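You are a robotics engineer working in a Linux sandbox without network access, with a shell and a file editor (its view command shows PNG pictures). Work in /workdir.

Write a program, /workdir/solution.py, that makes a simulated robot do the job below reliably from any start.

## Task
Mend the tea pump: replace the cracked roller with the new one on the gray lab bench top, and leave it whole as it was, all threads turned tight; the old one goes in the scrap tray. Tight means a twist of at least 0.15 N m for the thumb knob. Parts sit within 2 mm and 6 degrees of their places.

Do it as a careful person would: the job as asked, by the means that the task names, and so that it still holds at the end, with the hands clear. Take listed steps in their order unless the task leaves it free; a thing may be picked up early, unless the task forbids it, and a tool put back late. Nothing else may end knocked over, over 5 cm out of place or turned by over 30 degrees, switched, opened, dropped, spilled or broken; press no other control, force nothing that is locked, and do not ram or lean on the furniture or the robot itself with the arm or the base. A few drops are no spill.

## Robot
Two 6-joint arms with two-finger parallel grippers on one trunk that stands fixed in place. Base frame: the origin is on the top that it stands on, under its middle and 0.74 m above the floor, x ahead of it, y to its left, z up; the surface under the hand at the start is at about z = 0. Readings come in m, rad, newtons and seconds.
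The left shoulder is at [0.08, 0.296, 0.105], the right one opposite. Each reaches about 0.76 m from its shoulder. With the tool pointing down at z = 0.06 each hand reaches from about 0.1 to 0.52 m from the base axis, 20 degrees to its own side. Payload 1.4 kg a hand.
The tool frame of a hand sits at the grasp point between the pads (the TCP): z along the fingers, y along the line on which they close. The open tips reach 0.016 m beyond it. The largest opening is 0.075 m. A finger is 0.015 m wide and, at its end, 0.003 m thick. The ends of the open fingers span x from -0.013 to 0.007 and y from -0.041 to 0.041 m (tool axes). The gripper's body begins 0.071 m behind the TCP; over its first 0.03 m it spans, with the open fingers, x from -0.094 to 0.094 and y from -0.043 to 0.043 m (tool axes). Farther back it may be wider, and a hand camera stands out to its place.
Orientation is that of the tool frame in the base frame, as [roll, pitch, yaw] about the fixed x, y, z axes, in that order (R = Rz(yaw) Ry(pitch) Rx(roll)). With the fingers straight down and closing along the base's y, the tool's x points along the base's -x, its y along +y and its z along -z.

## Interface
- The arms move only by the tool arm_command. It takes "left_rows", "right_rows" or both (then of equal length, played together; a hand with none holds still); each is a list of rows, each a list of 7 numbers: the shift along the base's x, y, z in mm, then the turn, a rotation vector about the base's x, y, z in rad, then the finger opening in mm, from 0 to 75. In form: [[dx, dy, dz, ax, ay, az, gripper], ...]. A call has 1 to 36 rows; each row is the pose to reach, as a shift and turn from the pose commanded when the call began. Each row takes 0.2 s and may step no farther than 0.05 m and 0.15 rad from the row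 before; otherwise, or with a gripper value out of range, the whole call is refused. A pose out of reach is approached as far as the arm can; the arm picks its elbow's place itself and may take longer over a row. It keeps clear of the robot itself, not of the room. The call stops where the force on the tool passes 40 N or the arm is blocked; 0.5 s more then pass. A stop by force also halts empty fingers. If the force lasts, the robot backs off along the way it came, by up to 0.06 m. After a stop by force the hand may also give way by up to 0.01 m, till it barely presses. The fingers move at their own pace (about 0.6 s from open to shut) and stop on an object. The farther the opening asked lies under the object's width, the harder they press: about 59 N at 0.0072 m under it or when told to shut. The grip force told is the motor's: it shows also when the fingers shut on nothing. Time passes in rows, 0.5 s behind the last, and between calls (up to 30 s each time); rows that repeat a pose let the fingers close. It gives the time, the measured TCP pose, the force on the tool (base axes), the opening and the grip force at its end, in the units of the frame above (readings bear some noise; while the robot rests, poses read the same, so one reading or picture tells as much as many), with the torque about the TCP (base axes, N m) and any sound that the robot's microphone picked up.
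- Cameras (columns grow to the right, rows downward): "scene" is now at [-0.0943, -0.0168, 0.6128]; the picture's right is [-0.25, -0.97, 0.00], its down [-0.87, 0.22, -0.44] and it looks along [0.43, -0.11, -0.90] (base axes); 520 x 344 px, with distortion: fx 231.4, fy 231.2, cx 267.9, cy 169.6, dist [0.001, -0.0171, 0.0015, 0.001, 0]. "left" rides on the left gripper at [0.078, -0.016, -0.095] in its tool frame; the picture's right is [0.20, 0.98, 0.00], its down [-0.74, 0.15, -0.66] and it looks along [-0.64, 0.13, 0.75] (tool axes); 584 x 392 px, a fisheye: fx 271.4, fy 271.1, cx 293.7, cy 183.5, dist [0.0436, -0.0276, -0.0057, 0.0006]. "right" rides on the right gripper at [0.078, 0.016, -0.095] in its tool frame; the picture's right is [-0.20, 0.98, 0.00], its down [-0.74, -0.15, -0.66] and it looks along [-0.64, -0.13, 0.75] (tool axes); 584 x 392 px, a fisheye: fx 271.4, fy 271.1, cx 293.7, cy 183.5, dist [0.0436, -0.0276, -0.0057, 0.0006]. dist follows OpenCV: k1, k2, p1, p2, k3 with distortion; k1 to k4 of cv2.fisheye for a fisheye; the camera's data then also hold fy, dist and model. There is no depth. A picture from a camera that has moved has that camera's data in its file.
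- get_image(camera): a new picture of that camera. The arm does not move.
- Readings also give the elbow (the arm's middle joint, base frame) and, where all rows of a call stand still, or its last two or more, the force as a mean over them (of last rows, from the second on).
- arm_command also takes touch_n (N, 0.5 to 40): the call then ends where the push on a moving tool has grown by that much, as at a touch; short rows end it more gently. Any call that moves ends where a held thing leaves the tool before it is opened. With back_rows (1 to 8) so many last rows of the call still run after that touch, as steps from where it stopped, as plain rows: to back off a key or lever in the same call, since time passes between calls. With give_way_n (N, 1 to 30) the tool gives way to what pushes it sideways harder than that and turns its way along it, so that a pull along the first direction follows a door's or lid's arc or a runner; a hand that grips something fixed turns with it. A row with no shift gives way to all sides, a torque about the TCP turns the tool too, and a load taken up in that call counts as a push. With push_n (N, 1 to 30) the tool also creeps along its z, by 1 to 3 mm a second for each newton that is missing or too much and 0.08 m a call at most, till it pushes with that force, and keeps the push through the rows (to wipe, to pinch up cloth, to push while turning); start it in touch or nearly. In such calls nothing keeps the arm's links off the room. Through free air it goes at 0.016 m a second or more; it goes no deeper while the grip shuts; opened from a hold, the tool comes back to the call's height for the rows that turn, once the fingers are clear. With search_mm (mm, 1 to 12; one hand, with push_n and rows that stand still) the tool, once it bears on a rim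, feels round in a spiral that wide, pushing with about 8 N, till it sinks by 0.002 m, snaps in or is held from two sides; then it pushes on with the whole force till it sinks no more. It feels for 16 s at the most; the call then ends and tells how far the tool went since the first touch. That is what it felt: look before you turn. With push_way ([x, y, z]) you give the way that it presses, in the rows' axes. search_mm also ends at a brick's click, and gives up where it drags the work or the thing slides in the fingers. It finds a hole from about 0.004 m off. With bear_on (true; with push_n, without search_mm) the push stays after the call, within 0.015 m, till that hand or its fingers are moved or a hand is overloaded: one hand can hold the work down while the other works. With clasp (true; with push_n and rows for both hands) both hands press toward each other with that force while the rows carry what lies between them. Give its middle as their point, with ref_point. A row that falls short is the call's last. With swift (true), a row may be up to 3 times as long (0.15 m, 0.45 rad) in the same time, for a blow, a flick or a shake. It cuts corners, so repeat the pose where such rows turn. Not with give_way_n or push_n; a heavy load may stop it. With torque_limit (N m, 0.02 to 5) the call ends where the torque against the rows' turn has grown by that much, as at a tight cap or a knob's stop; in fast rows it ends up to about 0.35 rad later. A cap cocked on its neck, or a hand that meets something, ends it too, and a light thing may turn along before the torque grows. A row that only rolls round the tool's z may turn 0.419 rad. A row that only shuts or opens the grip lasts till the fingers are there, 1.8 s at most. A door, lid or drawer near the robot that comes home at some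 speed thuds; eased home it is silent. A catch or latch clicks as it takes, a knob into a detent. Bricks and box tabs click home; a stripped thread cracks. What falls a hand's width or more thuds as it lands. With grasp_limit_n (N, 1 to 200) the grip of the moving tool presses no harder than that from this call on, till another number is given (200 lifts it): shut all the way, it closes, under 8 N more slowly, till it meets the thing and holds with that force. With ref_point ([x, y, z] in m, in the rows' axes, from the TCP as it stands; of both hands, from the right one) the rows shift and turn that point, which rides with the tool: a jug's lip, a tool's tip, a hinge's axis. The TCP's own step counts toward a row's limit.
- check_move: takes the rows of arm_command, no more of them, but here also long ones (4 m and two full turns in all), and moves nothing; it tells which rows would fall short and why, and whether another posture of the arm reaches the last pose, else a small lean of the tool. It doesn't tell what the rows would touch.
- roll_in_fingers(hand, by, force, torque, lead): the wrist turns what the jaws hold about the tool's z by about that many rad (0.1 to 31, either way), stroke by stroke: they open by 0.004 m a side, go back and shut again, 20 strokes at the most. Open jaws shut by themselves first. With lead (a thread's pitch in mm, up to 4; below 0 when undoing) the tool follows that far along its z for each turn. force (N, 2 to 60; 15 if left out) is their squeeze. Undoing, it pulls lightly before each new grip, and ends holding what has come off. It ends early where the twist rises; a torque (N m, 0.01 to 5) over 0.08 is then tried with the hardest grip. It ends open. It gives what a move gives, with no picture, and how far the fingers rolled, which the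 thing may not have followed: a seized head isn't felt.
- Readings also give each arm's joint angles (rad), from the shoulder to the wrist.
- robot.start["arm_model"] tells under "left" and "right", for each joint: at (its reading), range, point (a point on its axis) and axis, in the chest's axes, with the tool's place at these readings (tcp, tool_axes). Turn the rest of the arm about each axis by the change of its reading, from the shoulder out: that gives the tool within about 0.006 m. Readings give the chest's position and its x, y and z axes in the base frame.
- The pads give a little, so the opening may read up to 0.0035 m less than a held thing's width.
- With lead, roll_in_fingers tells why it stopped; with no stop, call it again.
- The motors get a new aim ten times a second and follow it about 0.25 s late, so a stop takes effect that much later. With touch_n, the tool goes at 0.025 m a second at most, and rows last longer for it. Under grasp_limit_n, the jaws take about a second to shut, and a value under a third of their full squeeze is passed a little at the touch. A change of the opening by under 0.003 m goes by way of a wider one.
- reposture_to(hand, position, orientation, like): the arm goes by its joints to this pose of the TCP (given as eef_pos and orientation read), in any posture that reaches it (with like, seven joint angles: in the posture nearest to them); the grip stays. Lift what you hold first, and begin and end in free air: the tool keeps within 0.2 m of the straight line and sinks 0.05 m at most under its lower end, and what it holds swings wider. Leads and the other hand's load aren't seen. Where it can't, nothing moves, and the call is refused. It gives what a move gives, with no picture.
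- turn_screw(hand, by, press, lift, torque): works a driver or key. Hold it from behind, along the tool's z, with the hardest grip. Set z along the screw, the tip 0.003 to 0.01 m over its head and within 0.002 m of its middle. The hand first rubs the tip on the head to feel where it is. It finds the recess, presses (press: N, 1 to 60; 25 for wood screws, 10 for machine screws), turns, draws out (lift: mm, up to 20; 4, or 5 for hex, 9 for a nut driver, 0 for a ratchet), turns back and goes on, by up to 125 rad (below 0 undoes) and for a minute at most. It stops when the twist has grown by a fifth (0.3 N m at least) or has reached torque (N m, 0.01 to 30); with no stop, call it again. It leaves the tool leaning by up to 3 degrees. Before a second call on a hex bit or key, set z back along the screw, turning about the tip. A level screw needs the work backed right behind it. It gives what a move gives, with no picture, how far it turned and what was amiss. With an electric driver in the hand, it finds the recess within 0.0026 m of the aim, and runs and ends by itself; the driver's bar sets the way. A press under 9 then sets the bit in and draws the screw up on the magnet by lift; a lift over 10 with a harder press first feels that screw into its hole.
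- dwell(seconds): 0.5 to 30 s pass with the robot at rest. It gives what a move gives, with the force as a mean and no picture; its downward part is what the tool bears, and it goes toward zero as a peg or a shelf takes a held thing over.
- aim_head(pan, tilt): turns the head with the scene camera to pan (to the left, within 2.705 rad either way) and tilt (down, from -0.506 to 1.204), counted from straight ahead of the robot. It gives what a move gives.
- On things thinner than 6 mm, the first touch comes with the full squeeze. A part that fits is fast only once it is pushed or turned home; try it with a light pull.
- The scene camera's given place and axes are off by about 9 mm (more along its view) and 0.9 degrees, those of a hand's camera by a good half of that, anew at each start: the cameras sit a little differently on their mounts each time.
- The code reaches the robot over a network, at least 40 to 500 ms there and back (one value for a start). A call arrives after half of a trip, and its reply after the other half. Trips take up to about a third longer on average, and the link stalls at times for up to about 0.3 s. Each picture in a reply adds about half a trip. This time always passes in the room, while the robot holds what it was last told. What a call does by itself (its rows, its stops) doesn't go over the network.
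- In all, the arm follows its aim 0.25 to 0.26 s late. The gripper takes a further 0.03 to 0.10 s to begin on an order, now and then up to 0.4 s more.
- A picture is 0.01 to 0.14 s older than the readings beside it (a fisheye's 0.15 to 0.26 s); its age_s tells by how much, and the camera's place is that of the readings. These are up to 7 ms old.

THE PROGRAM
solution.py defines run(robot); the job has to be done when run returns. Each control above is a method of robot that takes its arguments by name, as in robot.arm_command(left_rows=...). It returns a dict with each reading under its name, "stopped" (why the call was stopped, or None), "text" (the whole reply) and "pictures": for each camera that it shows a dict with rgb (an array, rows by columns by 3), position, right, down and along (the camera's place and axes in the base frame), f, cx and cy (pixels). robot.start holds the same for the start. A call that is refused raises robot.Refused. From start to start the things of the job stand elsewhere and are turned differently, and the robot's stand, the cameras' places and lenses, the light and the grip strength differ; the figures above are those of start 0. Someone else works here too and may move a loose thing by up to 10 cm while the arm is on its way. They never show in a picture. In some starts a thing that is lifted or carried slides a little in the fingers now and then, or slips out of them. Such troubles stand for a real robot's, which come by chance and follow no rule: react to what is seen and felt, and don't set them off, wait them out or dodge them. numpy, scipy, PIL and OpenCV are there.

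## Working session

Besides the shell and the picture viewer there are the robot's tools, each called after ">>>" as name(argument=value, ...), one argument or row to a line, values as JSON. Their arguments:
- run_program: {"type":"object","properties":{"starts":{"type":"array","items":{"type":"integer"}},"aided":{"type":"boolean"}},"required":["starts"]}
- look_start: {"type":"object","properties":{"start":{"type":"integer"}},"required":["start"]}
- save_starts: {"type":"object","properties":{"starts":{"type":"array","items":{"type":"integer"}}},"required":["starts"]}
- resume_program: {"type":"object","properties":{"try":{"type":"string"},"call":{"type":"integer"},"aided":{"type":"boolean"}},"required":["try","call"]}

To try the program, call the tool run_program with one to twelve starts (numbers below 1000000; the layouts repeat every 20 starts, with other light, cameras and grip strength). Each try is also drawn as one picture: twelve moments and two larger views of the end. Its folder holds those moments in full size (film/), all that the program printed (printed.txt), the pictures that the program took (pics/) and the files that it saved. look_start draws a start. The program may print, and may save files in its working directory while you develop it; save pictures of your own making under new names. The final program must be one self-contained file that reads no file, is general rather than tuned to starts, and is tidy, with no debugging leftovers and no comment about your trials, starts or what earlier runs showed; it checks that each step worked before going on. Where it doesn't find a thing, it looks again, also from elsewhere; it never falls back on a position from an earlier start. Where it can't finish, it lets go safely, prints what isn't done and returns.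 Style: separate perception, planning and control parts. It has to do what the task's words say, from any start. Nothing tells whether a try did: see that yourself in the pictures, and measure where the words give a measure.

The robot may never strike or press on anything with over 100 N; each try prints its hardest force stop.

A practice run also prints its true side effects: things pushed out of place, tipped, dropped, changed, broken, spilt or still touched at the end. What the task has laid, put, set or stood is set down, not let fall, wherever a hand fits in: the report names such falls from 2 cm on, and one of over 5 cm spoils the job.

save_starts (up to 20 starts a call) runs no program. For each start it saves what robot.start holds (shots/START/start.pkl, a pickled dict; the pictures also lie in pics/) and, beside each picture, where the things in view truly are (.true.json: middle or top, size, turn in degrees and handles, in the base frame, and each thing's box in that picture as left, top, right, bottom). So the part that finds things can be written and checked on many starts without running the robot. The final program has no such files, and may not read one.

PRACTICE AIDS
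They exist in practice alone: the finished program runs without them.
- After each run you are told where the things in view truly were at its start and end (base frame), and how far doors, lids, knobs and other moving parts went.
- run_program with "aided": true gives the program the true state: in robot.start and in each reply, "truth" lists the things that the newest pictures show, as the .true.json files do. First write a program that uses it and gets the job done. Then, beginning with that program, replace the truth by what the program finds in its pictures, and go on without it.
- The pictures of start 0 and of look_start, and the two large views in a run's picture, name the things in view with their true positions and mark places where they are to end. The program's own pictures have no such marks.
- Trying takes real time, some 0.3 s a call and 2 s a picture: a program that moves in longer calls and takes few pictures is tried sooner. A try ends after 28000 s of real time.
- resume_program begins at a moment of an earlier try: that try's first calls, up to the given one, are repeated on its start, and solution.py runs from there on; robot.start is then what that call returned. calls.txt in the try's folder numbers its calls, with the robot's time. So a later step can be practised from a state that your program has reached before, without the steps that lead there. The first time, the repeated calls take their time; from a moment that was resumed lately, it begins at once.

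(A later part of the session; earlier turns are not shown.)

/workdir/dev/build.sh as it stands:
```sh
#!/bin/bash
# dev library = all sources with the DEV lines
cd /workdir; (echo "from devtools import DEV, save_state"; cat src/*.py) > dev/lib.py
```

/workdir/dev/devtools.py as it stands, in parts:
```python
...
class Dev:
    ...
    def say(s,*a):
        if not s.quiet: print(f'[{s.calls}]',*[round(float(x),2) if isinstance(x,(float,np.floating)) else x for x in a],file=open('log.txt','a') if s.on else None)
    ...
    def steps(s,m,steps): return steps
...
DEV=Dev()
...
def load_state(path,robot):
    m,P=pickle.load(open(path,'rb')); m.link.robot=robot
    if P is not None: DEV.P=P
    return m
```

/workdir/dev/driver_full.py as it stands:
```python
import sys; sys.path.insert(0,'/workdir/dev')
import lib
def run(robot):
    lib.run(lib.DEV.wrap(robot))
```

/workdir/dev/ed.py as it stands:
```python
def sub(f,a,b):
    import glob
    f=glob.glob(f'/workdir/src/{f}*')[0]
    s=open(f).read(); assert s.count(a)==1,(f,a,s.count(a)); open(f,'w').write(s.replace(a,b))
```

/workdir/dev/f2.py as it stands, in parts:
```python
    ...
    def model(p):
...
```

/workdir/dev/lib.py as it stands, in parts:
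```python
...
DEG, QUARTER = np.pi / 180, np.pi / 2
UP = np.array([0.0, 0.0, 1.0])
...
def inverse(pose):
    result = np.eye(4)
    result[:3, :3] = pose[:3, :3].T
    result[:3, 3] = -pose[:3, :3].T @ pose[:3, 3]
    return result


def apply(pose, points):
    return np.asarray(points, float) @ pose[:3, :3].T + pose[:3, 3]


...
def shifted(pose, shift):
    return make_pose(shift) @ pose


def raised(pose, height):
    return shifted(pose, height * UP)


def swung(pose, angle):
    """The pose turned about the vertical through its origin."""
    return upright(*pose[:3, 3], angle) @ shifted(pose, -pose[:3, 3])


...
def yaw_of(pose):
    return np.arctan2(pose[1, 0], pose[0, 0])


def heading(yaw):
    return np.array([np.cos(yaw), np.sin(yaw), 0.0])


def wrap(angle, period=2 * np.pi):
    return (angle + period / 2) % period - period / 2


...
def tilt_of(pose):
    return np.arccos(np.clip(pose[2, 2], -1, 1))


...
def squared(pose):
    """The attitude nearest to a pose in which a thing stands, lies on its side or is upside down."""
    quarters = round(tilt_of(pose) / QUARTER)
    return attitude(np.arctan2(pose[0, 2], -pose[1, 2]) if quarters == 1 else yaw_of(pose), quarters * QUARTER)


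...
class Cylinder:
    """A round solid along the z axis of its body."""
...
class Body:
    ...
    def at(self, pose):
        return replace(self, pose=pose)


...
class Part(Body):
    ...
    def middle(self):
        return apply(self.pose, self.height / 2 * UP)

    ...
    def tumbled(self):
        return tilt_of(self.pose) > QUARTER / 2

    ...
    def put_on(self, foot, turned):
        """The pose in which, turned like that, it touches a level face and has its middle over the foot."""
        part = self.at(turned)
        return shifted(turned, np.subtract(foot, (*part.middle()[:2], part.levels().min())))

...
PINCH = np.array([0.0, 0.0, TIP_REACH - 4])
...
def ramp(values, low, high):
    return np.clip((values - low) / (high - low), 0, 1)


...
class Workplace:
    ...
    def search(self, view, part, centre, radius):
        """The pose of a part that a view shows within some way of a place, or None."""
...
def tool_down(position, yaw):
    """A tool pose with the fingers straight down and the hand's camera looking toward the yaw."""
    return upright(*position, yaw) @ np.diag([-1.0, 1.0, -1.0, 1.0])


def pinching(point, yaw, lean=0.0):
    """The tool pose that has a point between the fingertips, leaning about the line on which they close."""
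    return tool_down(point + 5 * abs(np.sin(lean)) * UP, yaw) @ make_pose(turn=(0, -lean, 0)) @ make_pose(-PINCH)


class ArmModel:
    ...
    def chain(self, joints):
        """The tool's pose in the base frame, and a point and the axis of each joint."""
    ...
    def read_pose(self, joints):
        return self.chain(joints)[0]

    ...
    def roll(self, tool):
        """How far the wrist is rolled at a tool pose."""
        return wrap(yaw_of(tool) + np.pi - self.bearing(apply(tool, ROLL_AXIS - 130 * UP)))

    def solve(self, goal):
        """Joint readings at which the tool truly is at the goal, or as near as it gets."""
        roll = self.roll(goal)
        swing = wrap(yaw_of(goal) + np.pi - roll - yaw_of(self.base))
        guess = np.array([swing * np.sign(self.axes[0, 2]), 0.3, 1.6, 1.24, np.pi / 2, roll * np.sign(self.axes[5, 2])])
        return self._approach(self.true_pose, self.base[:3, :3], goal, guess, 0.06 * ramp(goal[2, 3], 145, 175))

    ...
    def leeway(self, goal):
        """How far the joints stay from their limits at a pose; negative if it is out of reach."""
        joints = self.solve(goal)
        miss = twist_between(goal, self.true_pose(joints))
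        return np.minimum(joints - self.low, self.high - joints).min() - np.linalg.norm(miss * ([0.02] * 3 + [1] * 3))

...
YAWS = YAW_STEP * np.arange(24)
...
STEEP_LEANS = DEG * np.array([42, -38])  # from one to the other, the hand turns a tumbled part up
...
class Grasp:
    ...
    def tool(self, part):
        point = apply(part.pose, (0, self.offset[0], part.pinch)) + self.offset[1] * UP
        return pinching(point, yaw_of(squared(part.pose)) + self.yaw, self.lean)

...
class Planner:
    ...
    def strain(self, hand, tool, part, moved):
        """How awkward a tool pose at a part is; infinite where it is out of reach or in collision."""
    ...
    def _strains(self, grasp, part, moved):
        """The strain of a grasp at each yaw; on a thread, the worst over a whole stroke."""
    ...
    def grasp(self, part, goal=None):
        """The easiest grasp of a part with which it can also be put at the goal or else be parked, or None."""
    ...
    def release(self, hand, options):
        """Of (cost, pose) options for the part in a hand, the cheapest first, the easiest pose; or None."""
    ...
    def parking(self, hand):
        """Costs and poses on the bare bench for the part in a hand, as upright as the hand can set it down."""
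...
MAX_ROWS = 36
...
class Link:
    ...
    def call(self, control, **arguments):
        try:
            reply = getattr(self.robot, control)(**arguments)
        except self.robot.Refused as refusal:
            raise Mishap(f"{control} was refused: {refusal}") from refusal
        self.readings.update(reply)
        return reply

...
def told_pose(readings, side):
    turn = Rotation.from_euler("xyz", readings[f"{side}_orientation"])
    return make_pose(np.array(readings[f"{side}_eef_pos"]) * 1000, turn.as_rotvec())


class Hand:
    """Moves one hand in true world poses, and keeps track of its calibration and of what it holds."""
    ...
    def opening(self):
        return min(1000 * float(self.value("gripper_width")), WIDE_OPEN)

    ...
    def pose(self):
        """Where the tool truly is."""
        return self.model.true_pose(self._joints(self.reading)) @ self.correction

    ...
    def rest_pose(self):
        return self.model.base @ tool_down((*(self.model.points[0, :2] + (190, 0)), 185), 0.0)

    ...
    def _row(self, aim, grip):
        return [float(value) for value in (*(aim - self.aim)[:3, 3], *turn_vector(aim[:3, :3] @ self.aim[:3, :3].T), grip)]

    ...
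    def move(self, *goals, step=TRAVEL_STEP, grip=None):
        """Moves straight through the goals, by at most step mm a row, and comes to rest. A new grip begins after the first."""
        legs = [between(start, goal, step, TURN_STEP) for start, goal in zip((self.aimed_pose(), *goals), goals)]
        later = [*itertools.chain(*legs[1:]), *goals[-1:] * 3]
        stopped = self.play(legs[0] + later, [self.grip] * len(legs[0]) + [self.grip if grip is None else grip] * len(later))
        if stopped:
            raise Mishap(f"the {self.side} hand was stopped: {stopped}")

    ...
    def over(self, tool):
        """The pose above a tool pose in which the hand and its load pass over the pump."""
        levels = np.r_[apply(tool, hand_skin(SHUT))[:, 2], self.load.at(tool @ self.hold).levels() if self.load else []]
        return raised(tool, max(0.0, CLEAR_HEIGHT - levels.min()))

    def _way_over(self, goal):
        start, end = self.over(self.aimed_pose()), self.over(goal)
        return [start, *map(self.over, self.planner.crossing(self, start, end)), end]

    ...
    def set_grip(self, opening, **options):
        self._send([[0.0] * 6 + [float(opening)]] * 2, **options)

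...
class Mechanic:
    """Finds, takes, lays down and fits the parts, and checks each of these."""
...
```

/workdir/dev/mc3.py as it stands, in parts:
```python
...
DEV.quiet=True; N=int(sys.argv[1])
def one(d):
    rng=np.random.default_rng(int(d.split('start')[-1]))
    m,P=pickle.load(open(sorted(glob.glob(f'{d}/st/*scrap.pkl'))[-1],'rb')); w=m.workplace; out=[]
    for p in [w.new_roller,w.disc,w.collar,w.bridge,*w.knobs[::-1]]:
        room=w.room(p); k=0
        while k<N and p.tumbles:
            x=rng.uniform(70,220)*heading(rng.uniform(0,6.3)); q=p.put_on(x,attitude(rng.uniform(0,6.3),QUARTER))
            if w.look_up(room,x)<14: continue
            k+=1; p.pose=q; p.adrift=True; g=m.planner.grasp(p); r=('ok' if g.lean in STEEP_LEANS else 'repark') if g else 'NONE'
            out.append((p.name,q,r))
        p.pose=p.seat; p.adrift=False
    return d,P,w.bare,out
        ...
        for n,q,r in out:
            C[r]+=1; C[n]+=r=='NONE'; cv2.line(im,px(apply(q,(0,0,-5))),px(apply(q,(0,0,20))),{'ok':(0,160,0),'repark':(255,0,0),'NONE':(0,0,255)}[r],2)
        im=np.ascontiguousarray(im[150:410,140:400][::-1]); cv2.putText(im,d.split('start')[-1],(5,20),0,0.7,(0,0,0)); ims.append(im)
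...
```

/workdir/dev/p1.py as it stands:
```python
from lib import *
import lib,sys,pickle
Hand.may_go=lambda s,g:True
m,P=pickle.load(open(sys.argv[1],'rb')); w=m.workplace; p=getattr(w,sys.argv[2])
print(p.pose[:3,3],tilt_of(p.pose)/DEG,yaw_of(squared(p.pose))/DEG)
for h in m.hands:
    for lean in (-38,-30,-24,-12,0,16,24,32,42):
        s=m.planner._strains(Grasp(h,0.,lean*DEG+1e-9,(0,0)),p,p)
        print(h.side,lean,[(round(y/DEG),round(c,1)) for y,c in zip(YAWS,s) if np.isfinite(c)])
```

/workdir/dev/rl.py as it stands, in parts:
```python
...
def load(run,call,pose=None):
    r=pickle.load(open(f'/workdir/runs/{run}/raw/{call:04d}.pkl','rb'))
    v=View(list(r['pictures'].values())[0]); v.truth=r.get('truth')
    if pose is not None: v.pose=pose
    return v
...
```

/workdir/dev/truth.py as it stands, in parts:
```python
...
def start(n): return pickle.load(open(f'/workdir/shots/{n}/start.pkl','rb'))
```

View /workdir/v/a.png

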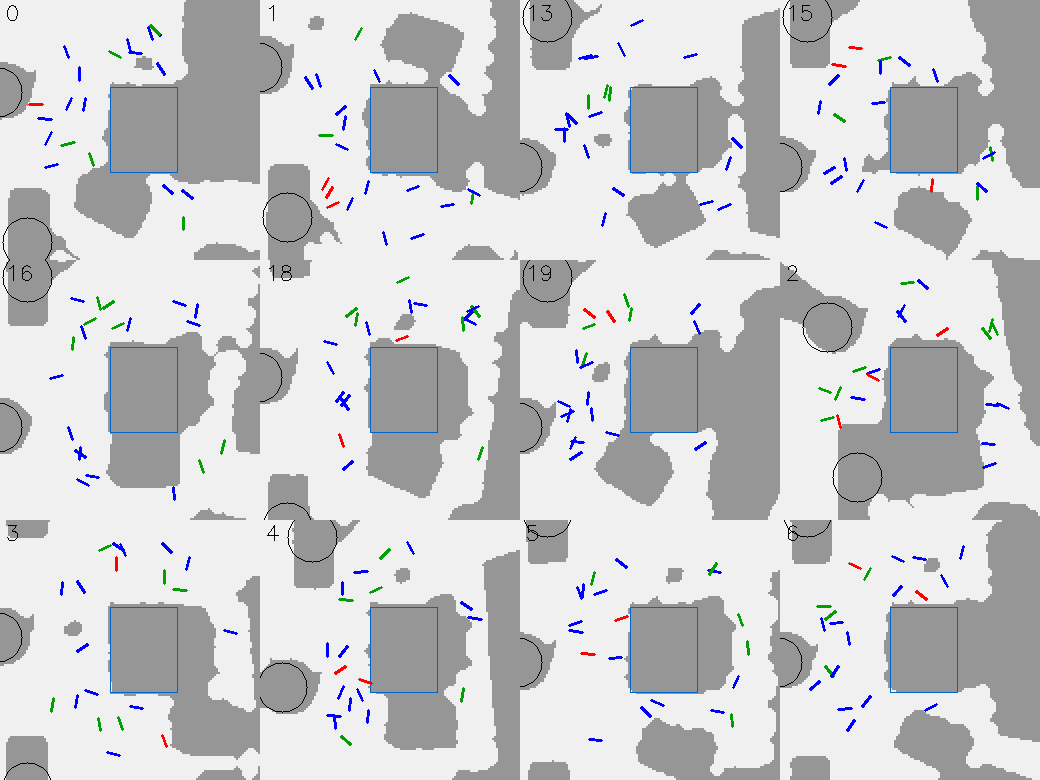

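```bash
cd /workdir/dev; python - <<'E'
from ed import sub
sub('20','''    def on_post(self):''','''    def on_side(self):
        return abs(self.pose[2, 2]) < 0.7

    def span(self, tool):
        """Its size between the fingers of a tool."""
        return self.height if abs(tool[:3, 1] @ self.pose[:3, 2]) > 0.7 else self.width

    def on_post(self):''')
sub('20','Cylinder("mast", 54, 0, 50), Cylinder("mast", 38, 50, 100)','Cylinder("mast", 50, 0, 45), Cylinder("mast", 38, 45, 100)')
sub('60','self.opening() - part.width < 2','self.opening() - part.span(self.pose()) < 2')
sub('50','''        point = apply(part.pose, (0, self.offset[0], part.pinch)) + self.offset[1] * UP
''','''        by_the_ends = part.on_side() and abs(np.sin(self.yaw)) < 0.5
        point = apply(part.pose, (0, self.offset[0], part.height / 2 if by_the_ends else part.pinch)) + self.offset[1] * UP
''')
sub('50','''        allowed = np.ones(len(YAWS), bool)
        if isinstance(part.solids[0], Box) or abs(part.pose[2, 2]) < 0.7:
            allowed = (np.sin(YAWS) * np.sign(grasp.lean) if grasp.lean in STEEP_LEANS else np.abs(np.sin(YAWS))) > 0.99
''','''        allowed = np.ones(len(YAWS), bool)
        if isinstance(part.solids[0], Box):
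            allowed = np.abs(np.sin(YAWS)) > 0.99
        elif part.on_side():
            allowed = (np.sin(YAWS) * np.sign(grasp.lean) if grasp.lean in STEEP_LEANS else np.cos(4 * YAWS)) > 0.99
''')
sub('50','''            tool = pose @ inverse(hand.hold)
            cost += self.strain(hand, tool, hand.load.at(pose), hand.load)
''','''            tool, placed = pose @ inverse(hand.hold), hand.load.at(pose)
            cost += self.strain(hand, tool, placed, hand.load)
            if cost < least and placed.tumbled():
                cost += min(self._strains(Grasp(hand, 0.0, lean), placed, hand.load).min() for lean in STEEP_LEANS)
''')
sub('50','''        turns = [pinching(np.zeros(3), 0.0, lean) @ hand.hold for lean in np.linspace(*STEEP_LEANS, 81)]
        turned = min(turns, key=lambda pose: abs(wrap(tilt_of(pose), QUARTER)) + 0.4 * tilt_of(pose))
''','''        leans = np.linspace(*STEEP_LEANS, 81)
        turns = [pinching(np.zeros(3), 0.0, lean) @ hand.hold for lean in leans]
        tilts = np.array([tilt_of(pose) for pose in turns])
        turned = turns[np.argmin(np.abs(wrap(tilts, QUARTER)) + 0.4 * tilts + 0.15 * np.abs(leans))]
''')
sub('50','LEANS = DEG * np.array([0, 8, 16, 24, -12, -24])','LEANS = DEG * np.array([0, 8, 16, 24, -12, 32, -24, -31])')
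E
bash build.sh; python - <<'E'
s=open('mc3.py').read()
s=s.replace("""g=m.planner.grasp(p); r=('ok' if g.lean in STEEP_LEANS else 'repark') if g else 'NONE'""","r=chain(m,p)")
s=s.replace("def one(d):","""def chain(m,p):
    for n in range(4):
        g=m.planner.grasp(p)
        if not g: return 'NONE'
        h=g.hand; h.load,h.hold=p,inverse(g.tool(p))@p.pose; q=m.planner.release(h,m.planner.parking(h)); h.load=None
        if q is None: return 'NOPARK'
        p.pose=q; p.pose=p.put_on((*p.middle()[:2],0),squared(q))
        if not p.tumbled(): return 'ok' if n==0 else 'repark'
    return 'LOOP'
def one(d):""").replace("'NONE':(0,0,255)}","'NONE':(0,0,255),'LOOP':(255,0,255),'NOPARK':(0,160,255)}")
open('mc3.py','w').write(s)
E
time python mc3.py 5; python p1.py ../runs/020_start7/st/0267_mishap.pkl collar | grep -v '\[\]'
```

```text
Still running in the background as job /tmp/bash_jobs.1000/187c5a1916ea (pid 6382).
```

```bash
cat /tmp/bash_jobs.1000/187c5a1916ea/stdout /tmp/bash_jobs.1000/187c5a1916ea/stderr
```

```text
{'repark': 176, 'new roller': 1, 'ok': 62, 'shaft collar': 1, 'thumb knob': 0, 'NONE': 2}
[-175.17   99.76   -0.29] 0.008535414616081845 60.06279786787297
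right -30 [(330, np.float64(8.1)), (345, np.float64(8.2))]
right -24 [(330, np.float64(8.2))]

real	10m44.891s
user	19m54.557s
sys	0m14.984s
```

```bash
cd /workdir/dev; python - <<'E'
from ed import sub
sub('60','''    def _send(self, rows, **options):
        self.grip = rows[-1][6]
        reply = self.link.call("arm_command", **{f"{self.side}_rows": rows}, **options)
        stopped = reply["stopped"] or ("out of reach" if "out of reach" in reply["text"] else None)
        self.reading = told_pose(reply, self.side)
        if stopped:
''','''    def _send(self, steps, **options):
        """Commands (aim, grip) steps and checks that the load is still held. Tells why they were stopped, if they were."""
        reply = self.link.call("arm_command", **{f"{self.side}_rows": [self._row(*step) for step in steps]}, **options)
        stopped = reply["stopped"] or ("out of reach" if "out of reach" in reply["text"] else None)
        self.reading, (self.aim, self.grip) = told_pose(reply, self.side), steps[-1]
        if stopped:
''')
sub('60','''            batch = steps[first:first + MAX_ROWS]
            rows = [self._row(aim, grip) for aim, grip in batch]
            self.aim = batch[-1][0]
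            stopped = self._send(rows, **options)
''','''            stopped = self._send(steps[first:first + MAX_ROWS], **options)
''')
sub('60','self._send([[0.0] * 6 + [float(opening)]] * 2, **options)','self._send([(self.aim, opening)] * 2, **options)')
sub('60','return [float(value) for value in (*(aim','return [round(float(value), 6) for value in (*(aim')
E
bash build.sh; cat > driver_res.py <<'E'
import sys; sys.path.insert(0,'/workdir/dev')
import lib, devtools
from lib import DEV
STATE='/workdir/runs/020_start7/st/0267_mishap.pkl'; FIRST=10
def run(robot):
    r=DEV.wrap(robot); m=devtools.load_state(STATE,r)
    M=lib.Mechanic; lib.Mechanic=lambda robot:(setattr(lib,'Mechanic',M),m)[1]; DEV.steps=lambda m,s:s[FIRST:]
    lib.run(r)
E
cat > driver_drop.py <<'E'
import sys; sys.path.insert(0,'/workdir/dev')
import lib, numpy as np
from lib import DEV, Hand
SEED=1; RATE=0.012
def run(robot):
    rng=np.random.default_rng(SEED+int(abs(robot.start['left_eef_pos'][0]*1e4+robot.start['right_eef_pos'][1]*1e6))); send=Hand._send; dropped={}
    def _send(s,steps,**o):
        p=s.load
        if p and dropped.get(id(p),0)<1 and len(steps)>4 and not (p.on_post() and p.pose[2,3]<p.tips[0]):
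            k=int(rng.geometric(RATE))
            if k<min(len(steps)-2,30) and steps[k-1][0][2,3]>55:
                rows=[s._row(*x) for x in steps]
                dropped[id(p)]=1; r=s.link.call('arm_command',**{s.side+'_rows':rows[:k]+[rows[k-1][:6]+[s.opening()+4.5]]*3+[rows[k-1][:6]+[0.]]*2})
                s.aim=s.reading=lib.told_pose(r,s.side); DEV.say('DROP',p.name,(s.pose()@s.hold)[:3,3]); steps=[(s.aim,0.)]
        return send(s,steps,**o)
    Hand._send=_send
    lib.run(DEV.wrap(robot))
E
cp driver_res.py ../solution.py; sed -n '265,270p' ../runs/020_start7/calls.txt | cut -c1-100
```

```text
265 615.7 s arm_command
266 619.1 s arm_command
267 619.2 s get_image
268 623.8 s arm_command
269 625.5 s arm_command
270 628.4 s arm_command
```

>>> resume_program(
  try="020_start7",
  call=267,
  aided=true,
)

```text
start 7: the program ran to its end; ended at 690 s after 81 calls; force stops 0; side effects: none; picture: runs/021_start7/film.png
truly, at the start (base frame, m): roller middle [0.184, 0.128, 0.012], turned -130.0 degrees; rotor disc middle [0.235, -0.125, 0.093], turned -90.0 degrees; bearing bridge middle [0.235, -0.125, 0.112], turned -90.0 degrees; thumb knob middle [0.235, -0.069, 0.123], turned -90.0 degrees; thumb knob middle [0.235, -0.181, 0.123], turned -90.0 degrees; cracked roller middle [0.216, -0.125, 0.077], turned -90.0 degrees; scrap tray top [0.233, -0.32, 0.004], turned -74.0 degrees; scrap tray middle [0.233, -0.32, 0.013], turned -74.0 degrees; sample cup middle [0.385, -0.433, 0.049], turned -90.0 degrees; cup lid middle [0.28, -0.427, 0.007], turned -90.0 degrees; cup lid middle [0.193, -0.427, 0.007], turned -90.0 degrees; sample cup middle [0.385, -0.508, 0.049], turned -90.0 degrees; leaflet middle [0.484, -0.132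, 0.133], turned -98.0 degrees; sample cup middle [0.385, -0.583, 0.049], turned -90.0 degrees; tasting board middle [0.235, -0.645, 0.016], turned -90.0 degrees; sample cup middle [0.385, -0.658, 0.049], turned -90.0 degrees
truly, at the end (base frame, m): roller middle [0.216, -0.125, 0.077], turned 50.0 degrees; roller middle [0.245, -0.142, 0.077], turned -89.0 degrees; rotor disc middle [0.235, -0.125, 0.093], turned -90.0 degrees; bearing bridge middle [0.139, 0.019, 0.004], turned -90.0 degrees; shaft collar middle [0.06, -0.026, 0.005], turned -22.0 degrees; thumb knob middle [0.251, 0.005, 0.007], turned -126.0 degrees; thumb knob middle [0.124, -0.126, 0.007], turned 15.0 degrees; cracked roller middle [0.233, -0.321, 0.016], turned -41.0 degrees; scrap tray top [0.233, -0.32, 0.004], turned -74.0 degrees; scrap tray middle [0.233, -0.32, 0.013], turned -74.0 degrees; cup lid middle [0.28, -0.427, 0.007], turned -90.0 degrees; cup lid middle [0.193, -0.427, 0.007], turned -90.0 degrees; sample cup middle [0.385, -0.433, 0.049], turned -90.0 degrees; sample cup middle [0.385, -0.508, 0.049], turned -90.0 degrees; leaflet middle [0.484, -0.132, 0.133], turned -98.0 degrees; sample cup middle [0.385, -0.583, 0.049], turned -90.0 degrees
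Setback: no hand gets at the shaft collar.
Setback: no hand gets at the shaft collar.
Setback: no hand gets at the shaft collar.
Setback: no hand gets at the shaft collar.
Setback: no hand gets at the shaft collar.
Not done: fitting the shaft collar; fitting the bridge; fitting the thumb knob; fitting the thumb knob.
```

```bash
cd /workdir; head -14 runs/021_start7/log.txt | cut -c1-700
```

```text
[1]    TEXT check_move right hand would fall short: row 6, 7, 8, 9 (row 6: the arm would meet the robot's body; short by 0.04 m and 0.07 rad; no clear posture reaches the last pose from here)
[2]    TEXT check_move right hand would fall short: row 6, 7, 8, 9 (row 6: the arm would meet the robot's body; short by 0.038 m and 0.087 rad; no clear posture reaches the last pose from here)
[3]    TEXT check_move right hand would fall short: row 7, 8, 9, 10 (row 7: the arm would meet the robot's body; short by 0.036 m and 0.052 rad; another posture of the arm reaches the last pose)
[4]    TEXT check_move right hand would fall short: row 5, 6, 7, 8 (row 5: the arm would meet the robot's body; short by 0.042 m and 0.14 rad; no clear posture reaches the last pose from here)
[4] plan shaft collar None inf
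[5]    TEXT check_move right hand would fall short: row 6, 7, 8, 9 (row 6: the arm would meet the robot's body; short by 0.04 m and 0.07 rad; no clear posture reaches the last pose from here)
[6]    TEXT check_move right hand would fall short: row 6, 7, 8, 9 (row 6: the arm would meet the robot's body; short by 0.038 m and 0.087 rad; no clear posture reaches the last pose from here)
[7]    TEXT check_move right hand would fall short: row 7, 8, 9, 10 (row 7: the arm would meet the robot's body; short by 0.036 m and 0.052 rad; another posture of the arm reaches the last pose)
[8]    TEXT check_move right hand would fall short: row 5, 6, 7, 8 (row 5: the arm would meet the robot's body; short by 0.042 m and 0.14 rad; no clear posture reaches the last pose from here)
[9]    TEXT check_move right hand would fall short: row 6, 7, 8, 9 (row 6: the arm would meet the robot's body; short by 0.043 m and 0.035 rad; no clear posture reaches the last pose from here)
[10]    TEXT check_move right hand would fall short: row 6, 7, 8, 9 (row 6: the arm would meet the robot's body; short by 0.038 m and 0.07 rad; no clear posture reaches the last pose from here)
[11]    TEXT check_move right hand would fall short: row 6, 7, 8, 9 (row 6: the arm would meet the robot's body; short by 0.036 m and 0.087 rad; no clear posture reaches the last pose from here)
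[12]    TEXT check_move right hand would fall short: row 7, 8, 9, 10 (row 7: the arm would meet the robot's body; short by 0.033 m and 0.052 rad; another posture of the arm reaches the last pose)
[13]    TEXT check_move right hand would fall short: row 5, 6, 7, 8 (row 5: the arm would meet the robot's body; short by 0.04 m and 0.14 rad; no clear posture reaches the last pose from here)
```

```bash
cd /workdir; cat > solution.py <<'E'
import sys; sys.path.insert(0,'/workdir/dev')
import lib, re, pickle
from lib import *
def run(robot):
    m=Mechanic(robot); m.hands[:]=[Hand(m.link,s,m.planner,np.eye(4)) for s in ('left','right')]
    L,h=m.hands
    L.move(L.over(L.pose()),L.rest_pose(),grip=12); h.move(h.over(h.pose()),tool_down((280,-150,150),0.5),grip=34)
    out=[]
    for name,c,bs,r0 in (('mast',(0,0,0),(-70,-35,0,35),200),('foot',(60,-300,0),(0,40,80),220)):
      for b in bs:
        for lean in (-31,-12,0,16,32):
          for y in YAWS:
            R=np.arange(r0,r0-145,-5.); T=[pinching(np.array(c)+r*heading(b*DEG)+6*UP,y,lean*DEG) for r in R]
            if max(h.model.leeway(t) for t in T[::6])<0 or abs(h.model.roll(T[0]))>2.05: continue
            mid=raised(T[0],100); mid=swung(mid,-h.model.roll(mid)/2)
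            t=robot.check_move(right_rows=[h._row(x,34) for x in [mid]+T])['text']
            out.append((name,b,lean,round(y/DEG),R,T,t))
    pickle.dump(out,open('probe.pkl','wb')); print(len(out))
E
```

```text
(no output)
```

>>> run_program(
  starts=[0],
  aided=true,
)

```text
start 0: the program ran to its end; ended at 143 s after 569 calls; force stops 0; side effects: none; picture: runs/022_start0/film.png
truly, at the start (base frame, m): roller middle [0.278, 0.053, 0.012], turned 44.0 degrees; rotor disc middle [0.285, -0.075, 0.093], turned -90.0 degrees; bearing bridge middle [0.285, -0.075, 0.112], turned -90.0 degrees; thumb knob middle [0.285, -0.019, 0.123], turned -90.0 degrees; thumb knob middle [0.285, -0.131, 0.123], turned -90.0 degrees; cracked roller middle [0.266, -0.075, 0.077], turned -90.0 degrees; scrap tray top [0.22, -0.221, 0.004], turned -118.0 degrees; sample cup middle [0.435, -0.383, 0.049], turned -90.0 degrees; cup lid middle [0.33, -0.377, 0.007], turned -90.0 degrees; sample cup middle [0.435, -0.458, 0.049], turned -90.0 degrees; leaflet middle [0.478, 0.043, 0.133], turned -91.0 degrees; cup lid middle [0.243, -0.377, 0.007], turned -90.0 degrees; scrap tray middle [0.22, -0.221, 0.013], turned -118.0 degrees; sample cup middle [0.435, -0.533, 0.049], turned -90.0 degrees; sample cup middle [0.435, -0.608, 0.049], turned -90.0 degrees; tasting board middle [0.285, -0.595, 0.016], turned -90.0 degrees
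truly, at the end (base frame, m): roller middle [0.278, 0.053, 0.012], turned 44.0 degrees; rotor disc middle [0.285, -0.075, 0.093], turned -90.0 degrees; bearing bridge middle [0.285, -0.075, 0.112], turned -90.0 degrees; thumb knob middle [0.285, -0.019, 0.123], turned -90.0 degrees; thumb knob middle [0.285, -0.131, 0.123], turned -90.0 degrees; cracked roller middle [0.266, -0.075, 0.077], turned -90.0 degrees; scrap tray top [0.22, -0.221, 0.004], turned -118.0 degrees; scrap tray middle [0.22, -0.221, 0.013], turned -118.0 degrees; cup lid middle [0.243, -0.377, 0.007], turned -90.0 degrees; cup lid middle [0.33, -0.377, 0.007], turned -90.0 degrees; leaflet middle [0.478, 0.043, 0.133], turned -91.0 degrees; sample cup middle [0.435, -0.383, 0.049], turned -90.0 degrees; sample cup middle [0.435, -0.458, 0.049], turned -90.0 degrees; sample cup middle [0.435, -0.533, 0.049], turned -90.0 degrees
567
```

```bash
cd /workdir/dev; cat > p5.py <<'E'
from lib import *
import pickle,re,collections
O=pickle.load(open('../runs/022_start0/probe.pkl','rb')); G=collections.defaultdict(list)
for n,b,lean,y,R,T,t in O:
    k=re.search(r'\(row (\d+): ([^;]*)',t)
    r=R[-1]-5 if not k else (999 if int(k[1])==1 else R[int(k[1])-2])
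    G[n,b,lean].append(f"{y}:{r:.0f}{'' if not k or 'body' in k[2] else '*'}")
for k,v in G.items(): print(*k,' '.join(v))
E
python p5.py
```

```text
mast -70 -31 0:999* 15:999* 30:999* 45:999* 60:999* 75:999* 90:999* 105:999* 120:999* 135:999* 150:999* 165:999* 180:999* 195:999* 210:999* 225:999* 240:999* 255:999 285:999* 300:999* 315:200 330:200 345:999*
mast -70 -12 0:200 15:200 30:200 45:200 60:200 75:200 90:200 105:200 120:200 135:200 150:200 165:200 180:200 195:200 210:200 225:200 300:200 315:200 330:200 345:200
mast -70 0 0:200 15:200 30:200 45:200 60:200 75:200 90:200 105:200 120:200 135:200 150:200 165:200 180:200 195:200 210:200 315:200 330:200 345:200
mast -70 16 0:200 15:200 30:200 45:200 60:200 75:200 90:999 105:999 120:200 135:200 150:200 165:200 180:200 195:200 345:200
mast -70 32 0:200 15:200 30:200 45:999 60:999 75:999 90:999 105:999 120:999 135:999 150:999 165:200 180:200
mast -35 -31 0:999* 15:999* 30:999* 45:999* 60:999* 75:999* 90:999* 105:999* 120:999* 135:999* 150:999* 165:200 180:200 195:140 285:155* 300:100* 315:55 330:999* 345:999*
mast -35 -12 0:75 15:65 30:75 45:80 60:80 75:85 90:105 105:135 120:145 135:140 150:140 165:145 180:140 195:130 300:135* 315:75* 330:70 345:75
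mast -35 0 0:80 15:75 30:80 45:80 60:80 75:85 90:100 105:115 120:130 135:125 150:125 165:130 180:120 300:165* 315:105* 330:105 345:105
mast -35 16 0:80 15:85 30:85 45:85 60:80 75:80 90:85 105:105 120:105 135:100 150:95 165:100 315:155* 330:155 345:145
mast -35 32 0:100 15:95 30:90 45:200 60:200 75:200 90:160 105:75 120:70 135:65 150:60 165:200* 330:180 345:170
mast 0 -31 0:999* 15:999* 30:999* 45:999* 120:999* 135:999* 150:999* 165:999* 180:999* 195:999* 300:999* 315:999* 330:999* 345:999*
mast 0 -12 0:999* 15:999* 30:999* 45:999* 60:999* 75:999* 90:999* 105:999* 120:999* 135:999* 150:140 165:145 180:140 300:160* 315:75* 330:60 345:55
mast 0 0 0:105 15:105 30:85 45:75 60:80 75:80 90:80 105:85 120:95 135:105 150:130 165:130 180:125 315:105* 330:65 345:55
mast 0 16 0:155 15:150 30:120 45:85 60:85 75:85 90:80 105:80 120:85 135:100 150:105 165:100 180:90 315:155* 330:75* 345:70
mast 0 32 0:175 15:180 30:95 45:95 60:95 75:85 90:80 105:75 120:80 135:75 150:70 165:65 330:135* 345:85
mast 35 -31 0:999* 15:999* 30:999* 150:999* 165:999* 180:999* 195:999* 315:999* 330:999* 345:999*
mast 35 -12 0:999* 15:999* 30:999* 45:999* 60:999* 75:999* 90:999* 105:999* 120:999* 135:999* 150:999* 165:999* 180:999* 195:999* 315:999* 330:999* 345:999*
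mast 35 0 0:999* 15:999* 30:999* 45:999* 60:999* 75:999* 90:999* 105:999* 120:999* 135:999* 150:999* 165:999* 180:999* 195:999* 315:999* 330:999* 345:999*
mast 35 16 0:80 15:70 30:145 45:155 60:135 75:80 90:85 105:85 120:80 135:80 150:85 165:95 180:105 330:95* 345:85
mast 35 32 0:95 15:85 30:170 45:180 60:150 75:95 90:95 105:90 120:80 135:75 150:80 165:75 180:75 345:95
foot 0 -31 0:999* 15:999* 30:999* 45:999* 60:999* 75:999* 90:999* 105:105 120:135 135:155 225:150 240:125 255:100 270:999* 285:999* 300:999* 315:999* 330:999* 345:999*
foot 0 -12 0:130 15:135 30:135 45:120 60:85 75:90 90:95 105:105 120:130 240:125 255:110 270:105 285:95 300:85 315:75 330:80 345:110
foot 0 0 0:160 15:160 30:150 45:120 60:95 75:100 90:100 105:110 120:125 240:120 255:110 270:105 285:105 300:100 315:90 330:105 345:130
foot 0 16 0:195 15:195 30:170 45:115 60:110 75:105 90:105 105:110 255:110 270:105 285:110 300:115 315:110 330:120 345:165
foot 0 32 0:205 15:200 30:175 45:150 60:115 75:105 90:115* 270:115* 285:110 300:120 315:125 330:160 345:180
foot 40 -31 0:999* 15:999* 30:999* 45:999* 60:999* 75:999* 90:999* 105:999* 120:999* 135:999* 150:155 165:185 180:205 270:125 285:110 300:95 315:999* 330:999* 345:999*
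foot 40 -12 0:75 15:90 30:120 45:135 60:135 75:130 90:110 105:105 120:110 135:130 150:155 165:180 270:135 285:115 300:105 315:100 330:90 345:80
foot 40 0 0:85 15:115 30:145 45:160 60:160 75:145 90:115 105:100 120:110 135:125 150:140 165:140 285:115 300:110 315:105 330:105 345:95
foot 40 16 0:105 15:135 30:180 45:195 60:190 75:155 90:110 105:110 120:105 135:110 150:115 300:110 315:110 330:115 345:115
foot 40 32 0:160 15:215 30:220 45:220 60:195 75:135 90:120 105:110 120:105 135:145* 315:125 330:120 345:125
foot 80 -31 0:999* 15:999* 30:999* 45:999* 60:999* 75:999* 90:999* 105:999* 120:999* 135:999* 150:999* 165:999* 180:999 195:999 210:999 300:185 315:160 330:145 345:999*
foot 80 -12 0:135 15:125 30:120 45:115 60:105 75:125 90:135 105:220 120:220 135:220 150:220 165:220 180:220 195:220 210:220* 315:150 330:145 345:145
foot 80 0 0:145 15:140 30:130 45:120 60:120 75:155 90:160 105:155 120:220 135:140 150:220 165:220 180:220 195:160 315:155 330:145 345:145
foot 80 16 0:150 15:150 30:145 45:135 60:150 75:190 90:195 105:185 120:150 135:150 150:145 165:140 180:145 330:220 345:220
foot 80 32 0:150 15:160 30:160 45:155 60:205 75:220 90:220 105:215 120:160 135:160 150:145 165:140 345:220
```

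```bash
cd /workdir; cat > solution.py <<'E'
import sys; sys.path.insert(0,'/workdir/dev')
import lib, re, pickle, devtools
from lib import *
def run(robot):
    DEV.quiet=True
    m=devtools.load_state('/workdir/runs/020_start7/st/0267_mishap.pkl',robot); h=m.hands[1]; p=m.workplace.collar
    for actual,g in ((75,75),(75,34),(34,34),(28,28)):
        h.set_grip(actual); s=''
        for lean in (-31,-24,-12):
            s+=f' | {lean}:'
            for y in (315,325,335,345,355):
                T=Grasp(h,y*DEG-yaw_of(squared(p.pose)),lean*DEG).tool(p); u=heading(-23*DEG); way=h._way_over(T)[::-3][::-1]
                D=np.arange(30,-12,-2.)
                t=robot.check_move(right_rows=[h._row(h.model.read_pose(h.model.solve(x)),g) for x in way+[shifted(T,d*u) for d in D]])['text']
                k=re.search(r'\(row (\d+): ([^;]*)',t)
                s+=' ok' if not k else ' ?' if int(k[1])<=len(way) else f" {D[int(k[1])-len(way)-1]:.0f}{'' if 'body' in k[2] else '*'}"
        print(actual,g,s)
    print(apply(h.model.read_pose(h.model.solve(T)),PINCH), yaw_of(squared(p.pose))/DEG)
E
```

```text
(no output)
```

>>> resume_program(
  try="020_start7",
  call=267,
)

```text
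start 7: the program ran to its end; ended at 650 s after 64 calls; force stops 0; side effects: none; picture: runs/023_start7/film.png
truly, at the start (base frame, m): roller middle [0.184, 0.128, 0.012], turned -130.0 degrees; rotor disc middle [0.235, -0.125, 0.093], turned -90.0 degrees; bearing bridge middle [0.235, -0.125, 0.112], turned -90.0 degrees; thumb knob middle [0.235, -0.069, 0.123], turned -90.0 degrees; thumb knob middle [0.235, -0.181, 0.123], turned -90.0 degrees; cracked roller middle [0.216, -0.125, 0.077], turned -90.0 degrees; scrap tray top [0.233, -0.32, 0.004], turned -74.0 degrees; scrap tray middle [0.233, -0.32, 0.013], turned -74.0 degrees; sample cup middle [0.385, -0.433, 0.049], turned -90.0 degrees; cup lid middle [0.28, -0.427, 0.007], turned -90.0 degrees; cup lid middle [0.193, -0.427, 0.007], turned -90.0 degrees; sample cup middle [0.385, -0.508, 0.049], turned -90.0 degrees; leaflet middle [0.484, -0.132, 0.133], turned -98.0 degrees; sample cup middle [0.385, -0.583, 0.049], turned -90.0 degrees; tasting board middle [0.235, -0.645, 0.016], turned -90.0 degrees; sample cup middle [0.385, -0.658, 0.049], turned -90.0 degrees
truly, at the end (base frame, m): roller middle [0.216, -0.125, 0.077], turned 50.0 degrees; roller middle [0.245, -0.142, 0.077], turned -89.0 degrees; rotor disc middle [0.235, -0.125, 0.093], turned -90.0 degrees; bearing bridge middle [0.139, 0.019, 0.004], turned -90.0 degrees; shaft collar middle [0.06, -0.026, 0.005], turned -22.0 degrees; thumb knob middle [0.251, 0.005, 0.007], turned -126.0 degrees; thumb knob middle [0.124, -0.126, 0.007], turned 15.0 degrees; cracked roller middle [0.233, -0.321, 0.016], turned -41.0 degrees; scrap tray top [0.233, -0.32, 0.004], turned -74.0 degrees; scrap tray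 middle [0.233, -0.32, 0.013], turned -74.0 degrees; cup lid middle [0.193, -0.427, 0.007], turned -90.0 degrees; leaflet middle [0.484, -0.132, 0.133], turned -98.0 degrees; idler gear middle [-0.277, 0.125, 0.01], turned 0.0 degrees
75 75  | -31: ok ok ok ok ok | -24: ok ok ok ok ok | -12: ok ok ok -4 0
75 34  | -31: ok ok ok ok ok | -24: ok ok ok ok ok | -12: ok ok ok -4 0
34 34  | -31: ok ok ok ok ok | -24: ok ok ok ok ok | -12: ok ok ok -4 0
28 28  | -31: ok ok ok ok ok | -24: ok ok ok ok ok | -12: ok ok ok -4 0
[ 63.89 -31.79   9.55] 60.06279786787297
```

```bash
cd /workdir/dev; python - <<'E'
from ed import sub
sub('50','2 * ramp(np.hypot(ahead, aside), 200, 120)','3 * ramp(np.hypot(ahead, aside), 200, 120)')
E
bash build.sh; cp driver_full.py ../solution.py; df -h /workdir | tail -1; du -sh ../runs
```

```text
/dev/vda        252G  8.9G   73G  11% /
7.5G	../runs
```

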